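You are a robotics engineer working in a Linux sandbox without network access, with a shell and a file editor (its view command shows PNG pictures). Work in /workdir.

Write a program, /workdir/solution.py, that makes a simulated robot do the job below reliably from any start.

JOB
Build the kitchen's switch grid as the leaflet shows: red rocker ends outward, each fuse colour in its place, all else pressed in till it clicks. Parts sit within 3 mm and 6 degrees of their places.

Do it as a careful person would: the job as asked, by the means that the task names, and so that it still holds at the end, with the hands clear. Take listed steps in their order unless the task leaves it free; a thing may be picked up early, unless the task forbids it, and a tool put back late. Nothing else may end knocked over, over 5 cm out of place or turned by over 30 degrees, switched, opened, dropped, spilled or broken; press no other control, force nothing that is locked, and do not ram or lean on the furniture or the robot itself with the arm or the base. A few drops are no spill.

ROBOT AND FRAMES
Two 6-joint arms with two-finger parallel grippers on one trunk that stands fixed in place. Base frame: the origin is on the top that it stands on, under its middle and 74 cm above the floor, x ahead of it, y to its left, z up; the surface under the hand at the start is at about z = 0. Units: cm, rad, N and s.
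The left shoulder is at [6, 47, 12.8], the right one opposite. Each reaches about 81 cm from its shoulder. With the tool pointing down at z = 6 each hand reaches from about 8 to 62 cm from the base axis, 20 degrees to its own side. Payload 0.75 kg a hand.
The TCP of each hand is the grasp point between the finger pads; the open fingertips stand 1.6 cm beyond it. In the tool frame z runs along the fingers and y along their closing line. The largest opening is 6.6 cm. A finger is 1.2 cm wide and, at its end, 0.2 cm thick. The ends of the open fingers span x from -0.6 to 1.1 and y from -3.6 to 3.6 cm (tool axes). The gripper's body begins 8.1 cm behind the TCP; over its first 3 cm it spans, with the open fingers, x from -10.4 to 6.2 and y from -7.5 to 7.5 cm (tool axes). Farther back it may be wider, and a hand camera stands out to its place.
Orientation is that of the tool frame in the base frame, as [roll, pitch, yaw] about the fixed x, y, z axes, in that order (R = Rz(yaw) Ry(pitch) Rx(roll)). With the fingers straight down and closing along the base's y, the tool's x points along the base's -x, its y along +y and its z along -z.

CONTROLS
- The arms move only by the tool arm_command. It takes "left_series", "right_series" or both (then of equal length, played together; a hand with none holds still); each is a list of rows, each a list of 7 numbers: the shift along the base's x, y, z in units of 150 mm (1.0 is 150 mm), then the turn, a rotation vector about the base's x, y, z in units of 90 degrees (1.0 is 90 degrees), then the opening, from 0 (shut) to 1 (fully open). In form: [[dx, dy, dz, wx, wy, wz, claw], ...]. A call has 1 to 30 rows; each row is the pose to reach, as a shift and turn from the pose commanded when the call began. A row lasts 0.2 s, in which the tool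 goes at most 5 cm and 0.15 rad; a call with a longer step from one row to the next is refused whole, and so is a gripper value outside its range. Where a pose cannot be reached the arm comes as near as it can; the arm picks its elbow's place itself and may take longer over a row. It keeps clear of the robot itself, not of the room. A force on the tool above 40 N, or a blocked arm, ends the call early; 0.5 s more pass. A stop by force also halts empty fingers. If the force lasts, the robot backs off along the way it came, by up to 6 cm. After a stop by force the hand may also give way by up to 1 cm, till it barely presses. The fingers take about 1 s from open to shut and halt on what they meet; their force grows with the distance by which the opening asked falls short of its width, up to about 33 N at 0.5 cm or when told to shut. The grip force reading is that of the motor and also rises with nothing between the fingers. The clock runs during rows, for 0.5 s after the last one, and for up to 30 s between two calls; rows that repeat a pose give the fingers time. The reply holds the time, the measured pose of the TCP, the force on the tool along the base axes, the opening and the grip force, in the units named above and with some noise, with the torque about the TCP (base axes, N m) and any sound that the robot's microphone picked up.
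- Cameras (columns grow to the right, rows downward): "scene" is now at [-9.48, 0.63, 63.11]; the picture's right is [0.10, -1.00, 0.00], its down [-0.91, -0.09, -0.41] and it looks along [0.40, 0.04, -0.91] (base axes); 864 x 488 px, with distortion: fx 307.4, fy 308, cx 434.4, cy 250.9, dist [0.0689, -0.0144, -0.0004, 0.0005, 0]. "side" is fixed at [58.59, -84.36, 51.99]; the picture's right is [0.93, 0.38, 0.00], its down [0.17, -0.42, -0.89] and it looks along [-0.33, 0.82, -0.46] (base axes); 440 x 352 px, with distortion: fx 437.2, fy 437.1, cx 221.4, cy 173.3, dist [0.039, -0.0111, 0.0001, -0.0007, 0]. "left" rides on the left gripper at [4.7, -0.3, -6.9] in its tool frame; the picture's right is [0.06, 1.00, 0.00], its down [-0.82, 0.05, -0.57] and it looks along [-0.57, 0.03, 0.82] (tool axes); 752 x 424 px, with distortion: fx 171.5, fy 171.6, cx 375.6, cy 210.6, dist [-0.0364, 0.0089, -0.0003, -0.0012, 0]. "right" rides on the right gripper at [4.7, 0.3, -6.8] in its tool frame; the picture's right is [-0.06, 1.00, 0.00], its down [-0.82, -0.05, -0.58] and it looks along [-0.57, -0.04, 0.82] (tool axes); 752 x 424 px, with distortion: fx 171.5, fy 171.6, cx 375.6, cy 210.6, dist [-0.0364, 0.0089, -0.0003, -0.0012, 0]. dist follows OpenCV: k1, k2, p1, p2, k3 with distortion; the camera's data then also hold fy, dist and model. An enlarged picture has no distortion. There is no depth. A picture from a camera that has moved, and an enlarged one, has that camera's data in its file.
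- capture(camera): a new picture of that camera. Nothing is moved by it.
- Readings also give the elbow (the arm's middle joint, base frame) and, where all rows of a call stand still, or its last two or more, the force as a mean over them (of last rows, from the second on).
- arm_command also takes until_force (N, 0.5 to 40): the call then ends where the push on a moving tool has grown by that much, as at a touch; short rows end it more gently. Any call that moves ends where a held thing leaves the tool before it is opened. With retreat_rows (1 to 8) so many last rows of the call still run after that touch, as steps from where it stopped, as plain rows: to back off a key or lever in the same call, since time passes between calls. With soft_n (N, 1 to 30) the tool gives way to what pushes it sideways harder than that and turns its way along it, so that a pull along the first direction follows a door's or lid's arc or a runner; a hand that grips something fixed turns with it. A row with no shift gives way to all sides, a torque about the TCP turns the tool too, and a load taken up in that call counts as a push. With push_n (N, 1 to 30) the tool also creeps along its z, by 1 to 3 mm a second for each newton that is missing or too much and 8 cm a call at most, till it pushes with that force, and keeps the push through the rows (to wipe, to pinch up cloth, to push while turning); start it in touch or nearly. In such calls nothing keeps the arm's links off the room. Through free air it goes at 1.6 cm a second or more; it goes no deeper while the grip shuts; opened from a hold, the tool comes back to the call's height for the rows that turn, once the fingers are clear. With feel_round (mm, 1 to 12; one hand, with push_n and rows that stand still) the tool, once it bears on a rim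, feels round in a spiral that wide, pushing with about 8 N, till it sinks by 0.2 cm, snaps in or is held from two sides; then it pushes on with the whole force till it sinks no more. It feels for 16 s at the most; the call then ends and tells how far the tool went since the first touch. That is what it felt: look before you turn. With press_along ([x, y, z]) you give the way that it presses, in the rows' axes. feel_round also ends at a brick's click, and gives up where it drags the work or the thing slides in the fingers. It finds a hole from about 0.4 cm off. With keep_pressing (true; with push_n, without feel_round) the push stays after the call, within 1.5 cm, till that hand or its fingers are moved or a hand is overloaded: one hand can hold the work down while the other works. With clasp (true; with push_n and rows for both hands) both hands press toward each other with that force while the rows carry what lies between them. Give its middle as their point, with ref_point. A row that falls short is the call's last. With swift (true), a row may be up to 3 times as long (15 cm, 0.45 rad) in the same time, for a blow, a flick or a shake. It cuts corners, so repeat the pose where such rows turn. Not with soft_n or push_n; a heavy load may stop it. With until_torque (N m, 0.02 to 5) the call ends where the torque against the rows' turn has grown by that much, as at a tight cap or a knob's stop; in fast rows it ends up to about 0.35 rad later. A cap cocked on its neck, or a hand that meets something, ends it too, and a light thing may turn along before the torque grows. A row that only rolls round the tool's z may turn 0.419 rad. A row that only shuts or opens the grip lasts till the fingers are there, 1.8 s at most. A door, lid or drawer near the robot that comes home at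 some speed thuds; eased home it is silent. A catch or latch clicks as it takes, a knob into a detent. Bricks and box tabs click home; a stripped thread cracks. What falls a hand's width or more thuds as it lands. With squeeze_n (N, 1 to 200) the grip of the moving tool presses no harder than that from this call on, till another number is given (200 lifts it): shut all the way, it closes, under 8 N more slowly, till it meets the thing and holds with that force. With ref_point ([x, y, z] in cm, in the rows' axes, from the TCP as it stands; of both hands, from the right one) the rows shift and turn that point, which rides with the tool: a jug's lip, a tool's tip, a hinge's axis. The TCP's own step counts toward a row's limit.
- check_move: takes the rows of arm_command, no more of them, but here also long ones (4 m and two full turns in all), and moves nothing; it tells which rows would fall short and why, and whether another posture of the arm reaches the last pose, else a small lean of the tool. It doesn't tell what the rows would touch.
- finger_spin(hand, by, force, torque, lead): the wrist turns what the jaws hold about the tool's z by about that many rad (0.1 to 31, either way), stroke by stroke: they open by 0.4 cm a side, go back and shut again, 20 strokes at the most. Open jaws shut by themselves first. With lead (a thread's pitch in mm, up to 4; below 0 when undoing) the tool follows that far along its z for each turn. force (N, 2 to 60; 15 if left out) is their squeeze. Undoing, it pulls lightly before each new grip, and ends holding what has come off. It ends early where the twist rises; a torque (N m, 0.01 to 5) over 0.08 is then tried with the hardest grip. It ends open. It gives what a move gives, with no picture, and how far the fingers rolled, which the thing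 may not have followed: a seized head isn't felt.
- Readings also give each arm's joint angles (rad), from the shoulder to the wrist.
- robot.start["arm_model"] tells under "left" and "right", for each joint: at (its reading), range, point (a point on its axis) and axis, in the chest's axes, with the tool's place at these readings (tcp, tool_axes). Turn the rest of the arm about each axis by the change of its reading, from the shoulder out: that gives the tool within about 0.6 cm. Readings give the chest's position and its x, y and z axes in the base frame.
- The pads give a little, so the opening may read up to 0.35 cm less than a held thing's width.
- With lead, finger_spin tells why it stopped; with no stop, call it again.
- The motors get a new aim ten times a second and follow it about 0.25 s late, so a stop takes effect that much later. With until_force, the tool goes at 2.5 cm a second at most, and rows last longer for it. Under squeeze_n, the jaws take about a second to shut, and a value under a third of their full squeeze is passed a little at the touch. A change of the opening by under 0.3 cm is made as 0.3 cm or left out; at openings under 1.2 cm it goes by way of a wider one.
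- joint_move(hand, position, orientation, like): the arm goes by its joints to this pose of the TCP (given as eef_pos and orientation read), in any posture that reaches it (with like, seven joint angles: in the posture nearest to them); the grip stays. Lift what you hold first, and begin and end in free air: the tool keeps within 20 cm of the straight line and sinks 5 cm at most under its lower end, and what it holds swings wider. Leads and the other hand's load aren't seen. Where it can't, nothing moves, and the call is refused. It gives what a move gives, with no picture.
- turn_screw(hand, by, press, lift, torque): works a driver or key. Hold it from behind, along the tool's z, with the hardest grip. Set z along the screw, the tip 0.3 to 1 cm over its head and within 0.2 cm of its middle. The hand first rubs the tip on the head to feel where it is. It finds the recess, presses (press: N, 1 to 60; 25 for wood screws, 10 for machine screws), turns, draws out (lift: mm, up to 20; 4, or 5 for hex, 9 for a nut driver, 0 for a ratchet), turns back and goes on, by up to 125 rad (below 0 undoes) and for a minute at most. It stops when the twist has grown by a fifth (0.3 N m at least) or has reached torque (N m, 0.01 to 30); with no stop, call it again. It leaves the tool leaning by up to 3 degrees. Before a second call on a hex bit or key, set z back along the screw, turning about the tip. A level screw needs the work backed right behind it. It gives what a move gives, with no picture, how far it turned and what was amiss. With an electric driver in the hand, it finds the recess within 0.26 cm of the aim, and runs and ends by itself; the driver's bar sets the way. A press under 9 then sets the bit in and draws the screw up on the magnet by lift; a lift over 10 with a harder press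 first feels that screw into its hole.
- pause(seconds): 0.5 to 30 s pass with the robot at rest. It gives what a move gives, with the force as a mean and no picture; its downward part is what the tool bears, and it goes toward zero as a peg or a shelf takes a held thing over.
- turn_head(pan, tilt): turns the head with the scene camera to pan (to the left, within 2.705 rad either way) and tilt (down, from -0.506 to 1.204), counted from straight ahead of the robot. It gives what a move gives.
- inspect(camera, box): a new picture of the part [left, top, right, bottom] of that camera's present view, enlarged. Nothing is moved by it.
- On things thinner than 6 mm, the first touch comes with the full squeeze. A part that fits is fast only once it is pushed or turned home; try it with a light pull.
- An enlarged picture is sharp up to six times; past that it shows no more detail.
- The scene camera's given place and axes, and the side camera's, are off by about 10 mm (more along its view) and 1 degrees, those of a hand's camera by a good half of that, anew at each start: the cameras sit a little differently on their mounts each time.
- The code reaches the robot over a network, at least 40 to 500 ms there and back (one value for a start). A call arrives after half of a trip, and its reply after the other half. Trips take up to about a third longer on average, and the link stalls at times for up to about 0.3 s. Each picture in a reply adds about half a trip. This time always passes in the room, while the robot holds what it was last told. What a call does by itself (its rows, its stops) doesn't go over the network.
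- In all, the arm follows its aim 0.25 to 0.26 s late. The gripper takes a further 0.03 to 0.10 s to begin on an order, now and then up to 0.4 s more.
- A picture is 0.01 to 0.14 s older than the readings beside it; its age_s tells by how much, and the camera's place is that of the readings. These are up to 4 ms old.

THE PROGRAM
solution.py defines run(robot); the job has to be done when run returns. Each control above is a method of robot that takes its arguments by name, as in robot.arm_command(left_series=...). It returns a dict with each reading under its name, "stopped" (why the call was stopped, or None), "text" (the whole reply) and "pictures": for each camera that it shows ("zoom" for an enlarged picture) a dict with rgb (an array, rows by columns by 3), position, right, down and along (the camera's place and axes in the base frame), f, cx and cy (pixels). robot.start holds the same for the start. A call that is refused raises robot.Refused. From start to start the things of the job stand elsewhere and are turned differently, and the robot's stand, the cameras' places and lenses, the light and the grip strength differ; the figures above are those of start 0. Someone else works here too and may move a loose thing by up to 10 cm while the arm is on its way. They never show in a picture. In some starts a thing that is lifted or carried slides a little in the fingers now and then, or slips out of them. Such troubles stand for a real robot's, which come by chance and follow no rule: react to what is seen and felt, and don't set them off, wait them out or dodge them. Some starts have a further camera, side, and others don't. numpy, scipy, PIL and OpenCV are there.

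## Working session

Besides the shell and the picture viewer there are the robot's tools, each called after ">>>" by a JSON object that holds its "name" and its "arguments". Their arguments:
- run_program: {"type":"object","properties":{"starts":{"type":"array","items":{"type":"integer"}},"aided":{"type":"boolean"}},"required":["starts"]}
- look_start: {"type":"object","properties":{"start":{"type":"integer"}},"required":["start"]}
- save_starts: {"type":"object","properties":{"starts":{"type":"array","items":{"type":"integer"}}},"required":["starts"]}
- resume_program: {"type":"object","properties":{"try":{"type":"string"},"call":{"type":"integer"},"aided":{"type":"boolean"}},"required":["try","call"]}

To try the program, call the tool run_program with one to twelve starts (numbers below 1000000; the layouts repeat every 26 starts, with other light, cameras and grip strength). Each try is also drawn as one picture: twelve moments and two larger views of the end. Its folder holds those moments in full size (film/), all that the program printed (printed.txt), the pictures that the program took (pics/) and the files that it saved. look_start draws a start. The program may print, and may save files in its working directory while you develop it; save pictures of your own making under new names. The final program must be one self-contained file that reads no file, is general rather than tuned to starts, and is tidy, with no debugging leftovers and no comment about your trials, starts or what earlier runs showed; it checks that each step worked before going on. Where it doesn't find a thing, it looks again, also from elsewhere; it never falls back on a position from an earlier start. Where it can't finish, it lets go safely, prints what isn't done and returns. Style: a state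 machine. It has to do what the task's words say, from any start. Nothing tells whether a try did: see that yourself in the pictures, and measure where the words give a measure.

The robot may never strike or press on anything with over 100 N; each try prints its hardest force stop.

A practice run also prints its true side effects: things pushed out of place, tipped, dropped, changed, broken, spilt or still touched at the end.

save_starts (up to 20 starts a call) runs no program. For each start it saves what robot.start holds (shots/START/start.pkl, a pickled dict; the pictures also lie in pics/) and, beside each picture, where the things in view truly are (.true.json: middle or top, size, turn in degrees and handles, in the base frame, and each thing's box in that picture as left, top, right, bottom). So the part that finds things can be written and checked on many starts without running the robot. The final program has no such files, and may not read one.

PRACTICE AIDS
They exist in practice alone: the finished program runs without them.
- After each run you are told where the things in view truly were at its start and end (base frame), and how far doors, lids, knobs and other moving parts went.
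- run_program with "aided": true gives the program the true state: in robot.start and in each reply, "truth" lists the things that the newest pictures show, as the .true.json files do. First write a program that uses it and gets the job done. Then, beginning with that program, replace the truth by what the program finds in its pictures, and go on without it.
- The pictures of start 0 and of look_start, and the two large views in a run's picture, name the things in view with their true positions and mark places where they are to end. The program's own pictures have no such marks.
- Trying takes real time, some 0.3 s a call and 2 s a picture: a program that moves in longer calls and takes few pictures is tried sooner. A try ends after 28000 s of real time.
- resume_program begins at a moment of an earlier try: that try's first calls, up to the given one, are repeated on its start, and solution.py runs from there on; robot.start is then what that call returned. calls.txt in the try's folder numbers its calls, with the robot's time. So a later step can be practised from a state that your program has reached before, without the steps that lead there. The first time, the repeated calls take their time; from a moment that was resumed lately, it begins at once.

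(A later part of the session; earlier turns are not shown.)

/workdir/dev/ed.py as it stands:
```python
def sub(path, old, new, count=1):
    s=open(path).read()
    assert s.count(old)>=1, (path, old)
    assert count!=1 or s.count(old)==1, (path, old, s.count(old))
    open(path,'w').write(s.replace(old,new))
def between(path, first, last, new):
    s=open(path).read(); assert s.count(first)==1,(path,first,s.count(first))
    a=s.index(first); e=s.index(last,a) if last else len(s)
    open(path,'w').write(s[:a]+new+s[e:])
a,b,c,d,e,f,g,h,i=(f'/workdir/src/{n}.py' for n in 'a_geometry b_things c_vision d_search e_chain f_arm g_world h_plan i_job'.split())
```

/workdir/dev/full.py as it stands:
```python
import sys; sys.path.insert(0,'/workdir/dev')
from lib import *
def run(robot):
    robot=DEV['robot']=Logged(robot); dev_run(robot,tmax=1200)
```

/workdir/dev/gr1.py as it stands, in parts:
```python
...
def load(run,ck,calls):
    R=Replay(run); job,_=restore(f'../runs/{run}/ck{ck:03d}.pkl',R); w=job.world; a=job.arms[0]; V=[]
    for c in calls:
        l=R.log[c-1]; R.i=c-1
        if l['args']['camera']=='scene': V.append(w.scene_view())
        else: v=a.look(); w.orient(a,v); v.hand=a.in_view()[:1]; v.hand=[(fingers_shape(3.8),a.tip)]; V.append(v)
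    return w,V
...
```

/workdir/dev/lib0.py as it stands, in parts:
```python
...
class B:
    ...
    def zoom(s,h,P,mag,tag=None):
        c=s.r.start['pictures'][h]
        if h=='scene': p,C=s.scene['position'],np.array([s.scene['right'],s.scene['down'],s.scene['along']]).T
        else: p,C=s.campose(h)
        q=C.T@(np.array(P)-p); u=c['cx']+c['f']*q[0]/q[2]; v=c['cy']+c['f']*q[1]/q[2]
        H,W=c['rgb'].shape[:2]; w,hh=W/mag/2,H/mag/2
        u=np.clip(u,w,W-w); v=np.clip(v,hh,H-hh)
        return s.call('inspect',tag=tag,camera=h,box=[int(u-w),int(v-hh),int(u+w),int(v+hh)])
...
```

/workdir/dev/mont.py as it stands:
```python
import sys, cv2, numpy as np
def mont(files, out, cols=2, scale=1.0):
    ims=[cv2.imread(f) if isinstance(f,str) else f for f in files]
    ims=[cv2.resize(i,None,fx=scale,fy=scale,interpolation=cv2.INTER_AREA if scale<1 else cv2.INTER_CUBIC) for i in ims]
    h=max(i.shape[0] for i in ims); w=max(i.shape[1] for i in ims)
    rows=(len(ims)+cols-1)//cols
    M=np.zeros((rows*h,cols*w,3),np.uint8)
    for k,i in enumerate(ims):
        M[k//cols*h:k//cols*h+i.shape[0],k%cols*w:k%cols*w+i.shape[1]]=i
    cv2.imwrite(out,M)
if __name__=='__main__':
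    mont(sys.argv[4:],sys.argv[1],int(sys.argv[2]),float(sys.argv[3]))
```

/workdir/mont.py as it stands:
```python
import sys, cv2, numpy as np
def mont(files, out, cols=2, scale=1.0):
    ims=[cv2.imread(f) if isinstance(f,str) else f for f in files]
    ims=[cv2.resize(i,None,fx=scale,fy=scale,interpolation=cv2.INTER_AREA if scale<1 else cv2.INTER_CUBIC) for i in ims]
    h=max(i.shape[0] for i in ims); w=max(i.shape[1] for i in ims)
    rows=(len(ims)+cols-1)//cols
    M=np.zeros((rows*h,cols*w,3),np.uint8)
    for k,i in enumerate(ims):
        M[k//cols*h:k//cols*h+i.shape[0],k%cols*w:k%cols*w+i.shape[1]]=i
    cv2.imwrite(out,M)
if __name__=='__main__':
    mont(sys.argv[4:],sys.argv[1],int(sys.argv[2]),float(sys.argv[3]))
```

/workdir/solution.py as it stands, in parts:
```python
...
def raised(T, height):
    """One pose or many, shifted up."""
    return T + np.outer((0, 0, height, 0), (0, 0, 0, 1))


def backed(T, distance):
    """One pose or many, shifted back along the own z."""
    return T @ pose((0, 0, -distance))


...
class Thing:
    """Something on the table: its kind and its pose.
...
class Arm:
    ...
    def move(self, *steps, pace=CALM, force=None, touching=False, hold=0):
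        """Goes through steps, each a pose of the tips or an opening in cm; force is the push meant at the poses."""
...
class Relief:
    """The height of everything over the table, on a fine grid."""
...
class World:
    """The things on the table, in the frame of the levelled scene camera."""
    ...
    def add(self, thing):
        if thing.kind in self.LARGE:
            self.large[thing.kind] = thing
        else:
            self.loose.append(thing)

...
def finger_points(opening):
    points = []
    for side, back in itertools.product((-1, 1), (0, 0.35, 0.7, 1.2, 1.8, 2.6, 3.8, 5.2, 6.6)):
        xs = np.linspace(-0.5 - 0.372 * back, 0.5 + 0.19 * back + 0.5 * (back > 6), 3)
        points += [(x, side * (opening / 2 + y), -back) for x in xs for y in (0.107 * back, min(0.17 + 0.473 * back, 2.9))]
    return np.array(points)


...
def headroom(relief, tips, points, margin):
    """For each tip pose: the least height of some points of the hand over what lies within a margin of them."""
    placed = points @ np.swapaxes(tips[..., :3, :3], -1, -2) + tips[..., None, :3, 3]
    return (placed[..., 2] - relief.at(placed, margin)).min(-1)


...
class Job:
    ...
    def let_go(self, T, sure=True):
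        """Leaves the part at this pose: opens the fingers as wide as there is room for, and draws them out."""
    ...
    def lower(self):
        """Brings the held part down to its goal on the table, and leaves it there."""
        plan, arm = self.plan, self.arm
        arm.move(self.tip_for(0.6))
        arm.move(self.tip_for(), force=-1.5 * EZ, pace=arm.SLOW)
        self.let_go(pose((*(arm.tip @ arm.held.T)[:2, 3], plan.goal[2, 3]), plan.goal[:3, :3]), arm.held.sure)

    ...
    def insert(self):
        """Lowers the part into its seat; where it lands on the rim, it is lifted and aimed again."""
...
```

View /workdir/v/a.png

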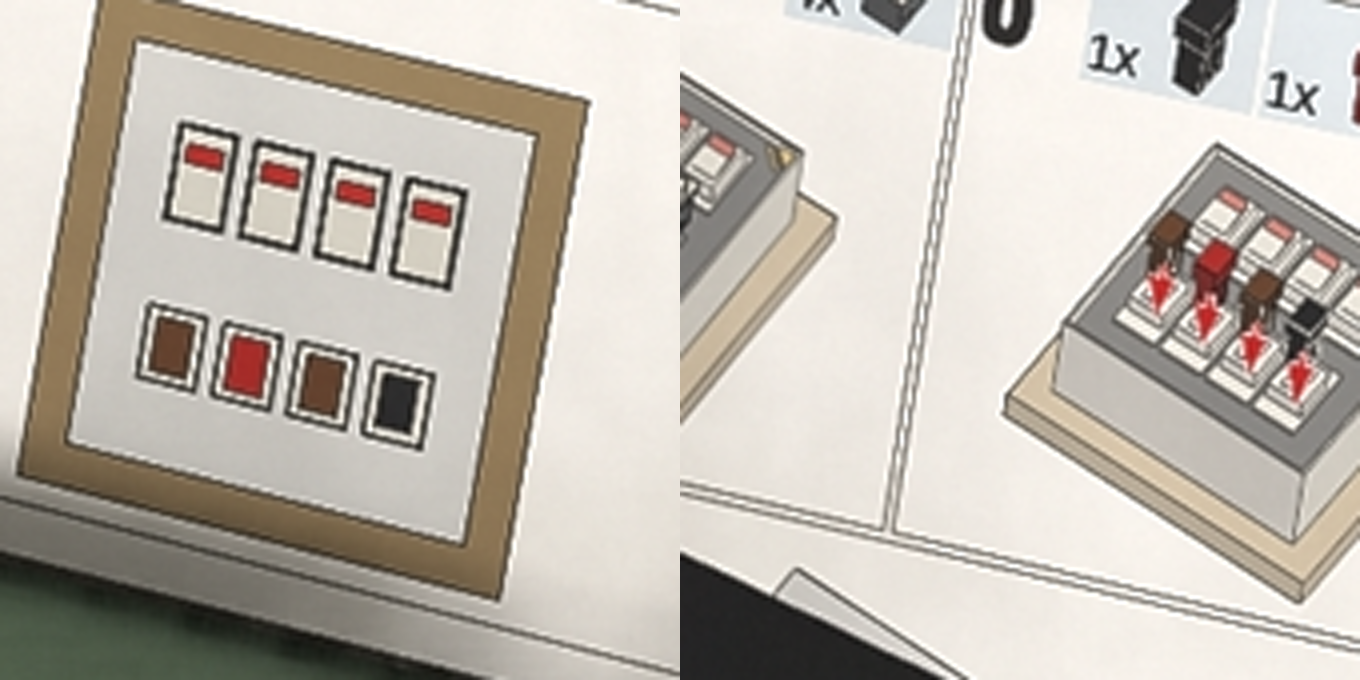

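```bash
cd /workdir; python - <<'E'
import json,glob
prev=None
for f in sorted(glob.glob('runs/021_start101/pics/*zoom.json')):
    j=json.load(open(f)); p=j['position']
    if p[2]>50 and int(f.split('/')[-1][:3])>31: print(f, prev)
    prev=(f[-13:],[round(x,1) for x in p],[round(x,2) for x in j['along']])
E
```

```text
runs/021_start101/pics/525_zoom.json ('521_zoom.json', [28.8, 2.6, 17.6], [0.67, -0.11, -0.74])
runs/021_start101/pics/526_zoom.json ('525_zoom.json', [-8.2, 0.0, 64.2], [0.54, -0.0, -0.84])
runs/021_start101/pics/527_zoom.json ('526_zoom.json', [-8.2, 0.0, 64.2], [0.54, -0.0, -0.84])
runs/021_start101/pics/528_zoom.json ('527_zoom.json', [-8.2, 0.0, 64.2], [0.54, -0.0, -0.84])
runs/021_start101/pics/529_zoom.json ('528_zoom.json', [-8.2, 0.0, 64.2], [0.54, -0.0, -0.84])
runs/021_start101/pics/530_zoom.json ('529_zoom.json', [-8.2, 0.0, 64.2], [0.54, -0.0, -0.84])
runs/021_start101/pics/531_zoom.json ('530_zoom.json', [-8.2, 0.0, 64.2], [0.54, -0.0, -0.84])
runs/021_start101/pics/532_zoom.json ('531_zoom.json', [-8.2, 0.0, 64.2], [0.54, -0.0, -0.84])
```

```bash
cd /workdir && ls runs/021_start101/pics/*.png | tail -32 | xargs -n1 basename | tr '\n' ' '; python mont.py v/a.png 3 0.56 $(ls runs/021_start101/pics/*.png | awk -F/ '{n=substr($4,1,3)+0; if(n>=505&&n<=526||n>=533&&n<545)print}')
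```

```text
434_zoom.png 438_zoom.png 444_zoom.png 446_zoom.png 451_zoom.png 454_zoom.png 460_zoom.png 463_zoom.png 468_zoom.png 471_zoom.png 477_zoom.png 484_zoom.png 490_zoom.png 492_zoom.png 498_zoom.png 501_zoom.png 508_zoom.png 510_zoom.png 512_zoom.png 514_zoom.png 516_zoom.png 521_zoom.png 525_zoom.png 526_zoom.png 527_zoom.png 528_zoom.png 529_zoom.png 530_zoom.png 531_zoom.png 532_zoom.png 534_zoom.png 537_zoom.png 
```

View /workdir/v/a.png

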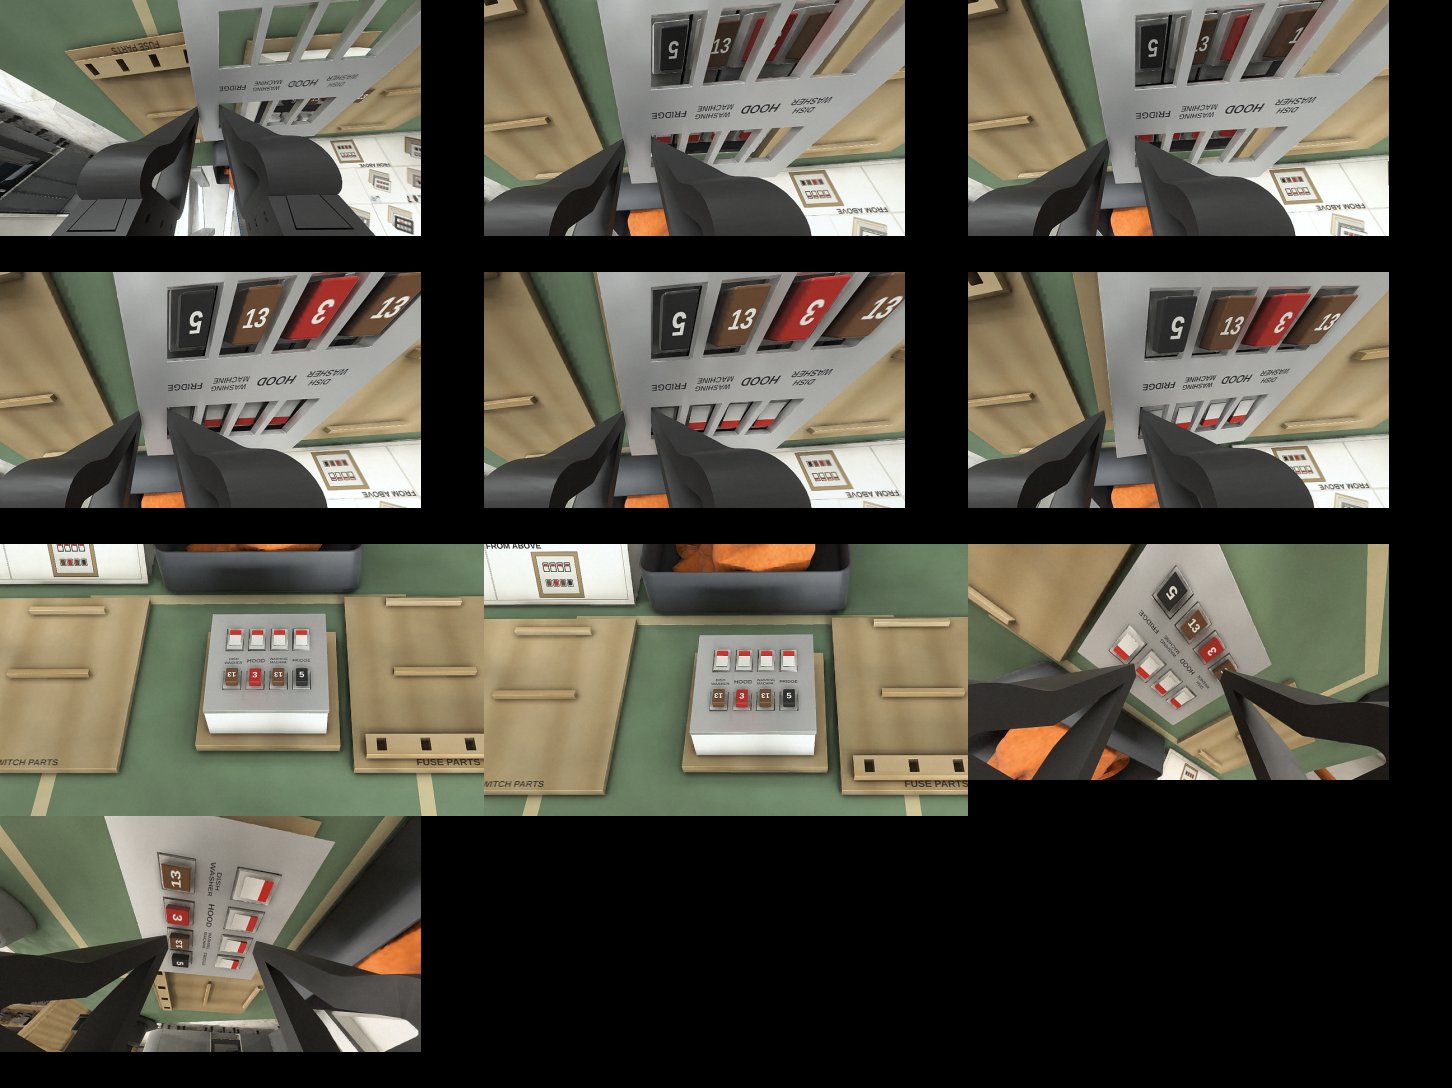

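```bash
cd /workdir && python - <<'E'
import json,glob,numpy as np
for n in (510,512,514,516,521,534,537):
    j=json.load(open(f'runs/021_start101/pics/{n}_zoom.json')); print(n,np.round(j['position'],1),np.round(j['along'],2),np.round(j['right'],2),j.get('time_s'))
E
tail -42 runs/021_start101/calls.txt | tr '\n' ';'; for r in 73 76; do grep -v orient runs/019_start$r/printed.txt | awk '/lay_plate/&&!s{s=1} s' | grep -v '^ *$' | cut -c1-150 | head -24; done
```

```text
510 [29.3  2.6 17.9] [ 0.67 -0.11 -0.74] [ 0.16  0.99 -0.  ] None
512 [29.4  2.7 18.1] [ 0.67 -0.11 -0.73] [0.16 0.99 0.01] None
514 [29.4  2.6 16. ] [ 0.67 -0.11 -0.74] [ 0.15  0.99 -0.  ] None
516 [29.3  2.8 15.6] [ 0.67 -0.1  -0.73] [0.15 0.99 0.01] None
521 [28.8  2.6 17.6] [ 0.67 -0.11 -0.74] [ 0.16  0.99 -0.  ] None
534 [29.7  1.1 20.2] [ 0.4   0.42 -0.81] [-0.73  0.69 -0.  ] None
537 [32.3 11.4 18.9] [ 0.08 -0.71 -0.7 ] [1.   0.09 0.01] None
452 669.7 s inspect;453 671.5 s arm_command;454 672.5 s arm_command;455 673.5 s arm_command;456 674.9 s arm_command;457 676.8 s arm_command;458 677.1 s inspect;459 679.1 s arm_command;460 679.5 s inspect;461 680.9 s arm_command;462 681.4 s inspect;463 683.0 s arm_command;464 683.4 s inspect;465 686.1 s arm_command;466 686.4 s inspect;467 688.1 s arm_command;468 689.2 s arm_command;469 690.4 s arm_command;470 692.4 s arm_command;471 692.7 s inspect;472 695.2 s arm_command;473 696.8 s arm_command;474 699.2 s arm_command;475 699.6 s inspect;476 701.0 s inspect;477 702.7 s inspect;478 703.2 s inspect;479 703.8 s inspect;480 704.4 s inspect;481 704.9 s inspect;482 705.6 s inspect;483 708.4 s arm_command;484 708.8 s inspect;485 712.0 s arm_command;486 712.3 s inspect;487 714.8 s arm_command;488 715.9 s arm_command;489 717.0 s arm_command;490 718.5 s arm_command;491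 719.5 s arm_command;492 721.6 s arm_command;493 724.3 s arm_command;[556 689s cpu93] lay_plate
    peck [-0.4 -0.2  0.3 -0.1 -0.1 -0. ] [ 1.1  2.4 10.8]
[558 694s cpu93] check_seat
    seat sup 0.33 q1.01 [-0.7 -0.7  9.2 -0.3 -0.  -0.2]
[559 694s cpu94] choose
[559 694s cpu94] look_closer
    turned 0.36
    examine 2 plate sup [0.46 0.28 0.28] [ 0.  -1.1  0.2  0.5 -0.2  0. ]
[563 699s cpu95] approach
  PLAN right plate [35.6 -2.2  7.9] tilt 0 w3.4 slant 14 -> 14 seat [35.6 -2.   7.2] cost 1.8
    turned 0.31
    examine 1 plate sup [0.41 0.22 0.21] [-0.   0.1 -0.2 -0.2  0.  -0. ]
[565 701s cpu95] grasp
    landed [-2.6 -0.5 -6.1  0.3 -0.5 -0. ] [0.9 1.9 1.6]
[568 705s cpu95] choose
[568 705s cpu96] look_closer
    turned 0.37
    examine 2 plate sup [0.46 0.28 0.28] [-0.1 -0.1 -0.   0.   0.   0. ]
[572 709s cpu97] approach
  PLAN right plate [35.6 -2.2  7.9] tilt 0 w3.4 slant -21 -> -21 seat [35.6 -2.   7.2] cost 2.7
    turned 0.47
    examine 1 plate sup [0.47 0.32 0.27] [-0.  -0.1  0.1  0.   0.  -0. ]
[575 714s cpu97] grasp
    landed [-2.2  0.3 -0.2  0.4 -0.4  0.2] [-0.1 -0.2  1.1]
[444 542s cpu82] lay_plate
    peck [-0.3  0.9 -0.8  0.3 -0.4  0.2] [0.6 1.5 5.4]
    peck [ 1.  -0.5 -3.8  0.1 -0.3 -0.2] [2.3 4.7 9.7]
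    peck [ 0.2 -0.2 -0.3  0.1 -0.2 -0. ] [4.2 6.5 6. ]
[450 549s cpu82] check_seat
    seat sup 0.39 q0.92 [-0.  -0.4  9.1  0.  -0.2 -0.1]
[451 549s cpu82] choose
[451 549s cpu83] look_closer
    turned 0.38
    examine 2 plate sup [0.45 0.28 0.26] [-0.1 -0.   0.1  0.1 -0.2  0.1]
[456 556s cpu83] approach
  PLAN left plate [36.2  7.7  7.9] tilt 0 w3.4 slant 0 -> 0 seat [36.2  7.7  7.2] cost 1.3
    turned 0.33
    examine 1 plate sup [0.38 0.22 0.22] [-0.1 -0.   0.   0.   0.   0.1]
[458 558s cpu84] grasp
    landed [ 0.4  1.2 -2.  -0.1  0.1  0.1] [ 0.2 -0.6  1.5]
    again  [ 0.2  0.  -0.1  0.3  0.1 -0. ] [-0.4 -0.2  1.5]
    width 3.30 of 3.36 [ 0.2  0.1  0.   0.1  0.1 -0. ]
[462 563s cpu84] line_up
    housing [-0.4 -1.9  0.1 -0.1  0.  -0.5]
    housing [-0.5  0.3  0.  -0.  -0.  -0.2]
    hold sup 0.62 (0.62) n 259 [-0.3 -0.   0.4 -0.1  0.1 -0. ]
    over [ 7.9  4.7 -4.5  0.4  0.4  0.9]
    housing [ 0.4 -0.1 -0.  -0.1 -0.   0.2]
```

```bash
cd /workdir && python mont.py v/a.png 2 1.0 runs/021_start101/pics/516_zoom.png runs/021_start101/pics/521_zoom.png
```

```text
(no output)
```

View /workdir/v/a.png

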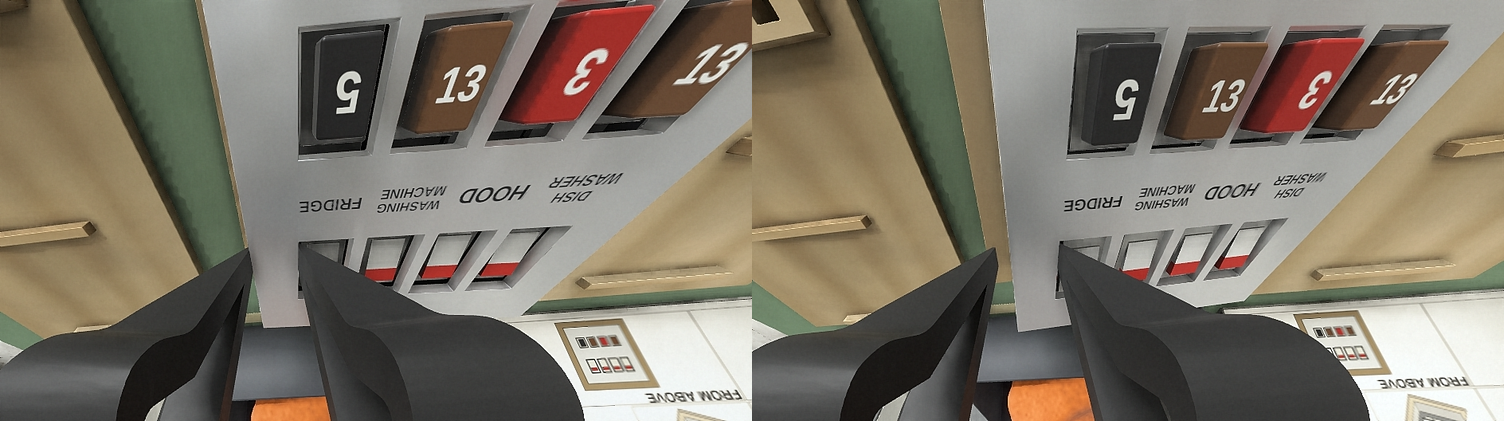

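```bash
cd /workdir && python - <<'E'
import sys; sys.path.insert(0,'dev')
from ed import *
between(i,"    def let_go(self, T, sure=True):","    def lower(self):",'''    def let_go(self, T, sure=True):
        """Leaves the part at this pose: opens the fingers as wide as there is room for, and draws them out.

        The plate can cock between fingers that are only just open, so they open further once they clear the rockers."""
        arm, held = self.arm, self.arm.held
        relief = self.world.relief()
        if held.kind in World.LARGE:
            relief = Relief([(held.shape, arm.tip @ held.T)], relief.heights)
        openings = [round(min(arm.width + room, 6.6), 1) for room in (2.4, 1.6, 1.1, 0.7)]
        free = [opening for opening in openings if headroom(relief, arm.tip, finger_points(opening), 0.125) > -0.05]
        further = [raised(arm.tip, 0.5), openings[0]] if held.kind == 'plate' else []
        arm.held, self.plan.part, self.visits['press'] = None, Thing(held.kind, T, sure), 0
        self.plan.part.failures = int(self.visits['insert'] > 0)
        self.world.add(self.plan.part)
        arm.move(arm.tip, arm.tip, (free + openings[-1:])[0], *further, raised(backed(arm.tip, 1.0), 2.2), touching=True)

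''')
E
cp -r src dev/src022; cp dev/full.py solution.py
```

```text
(no output)
```

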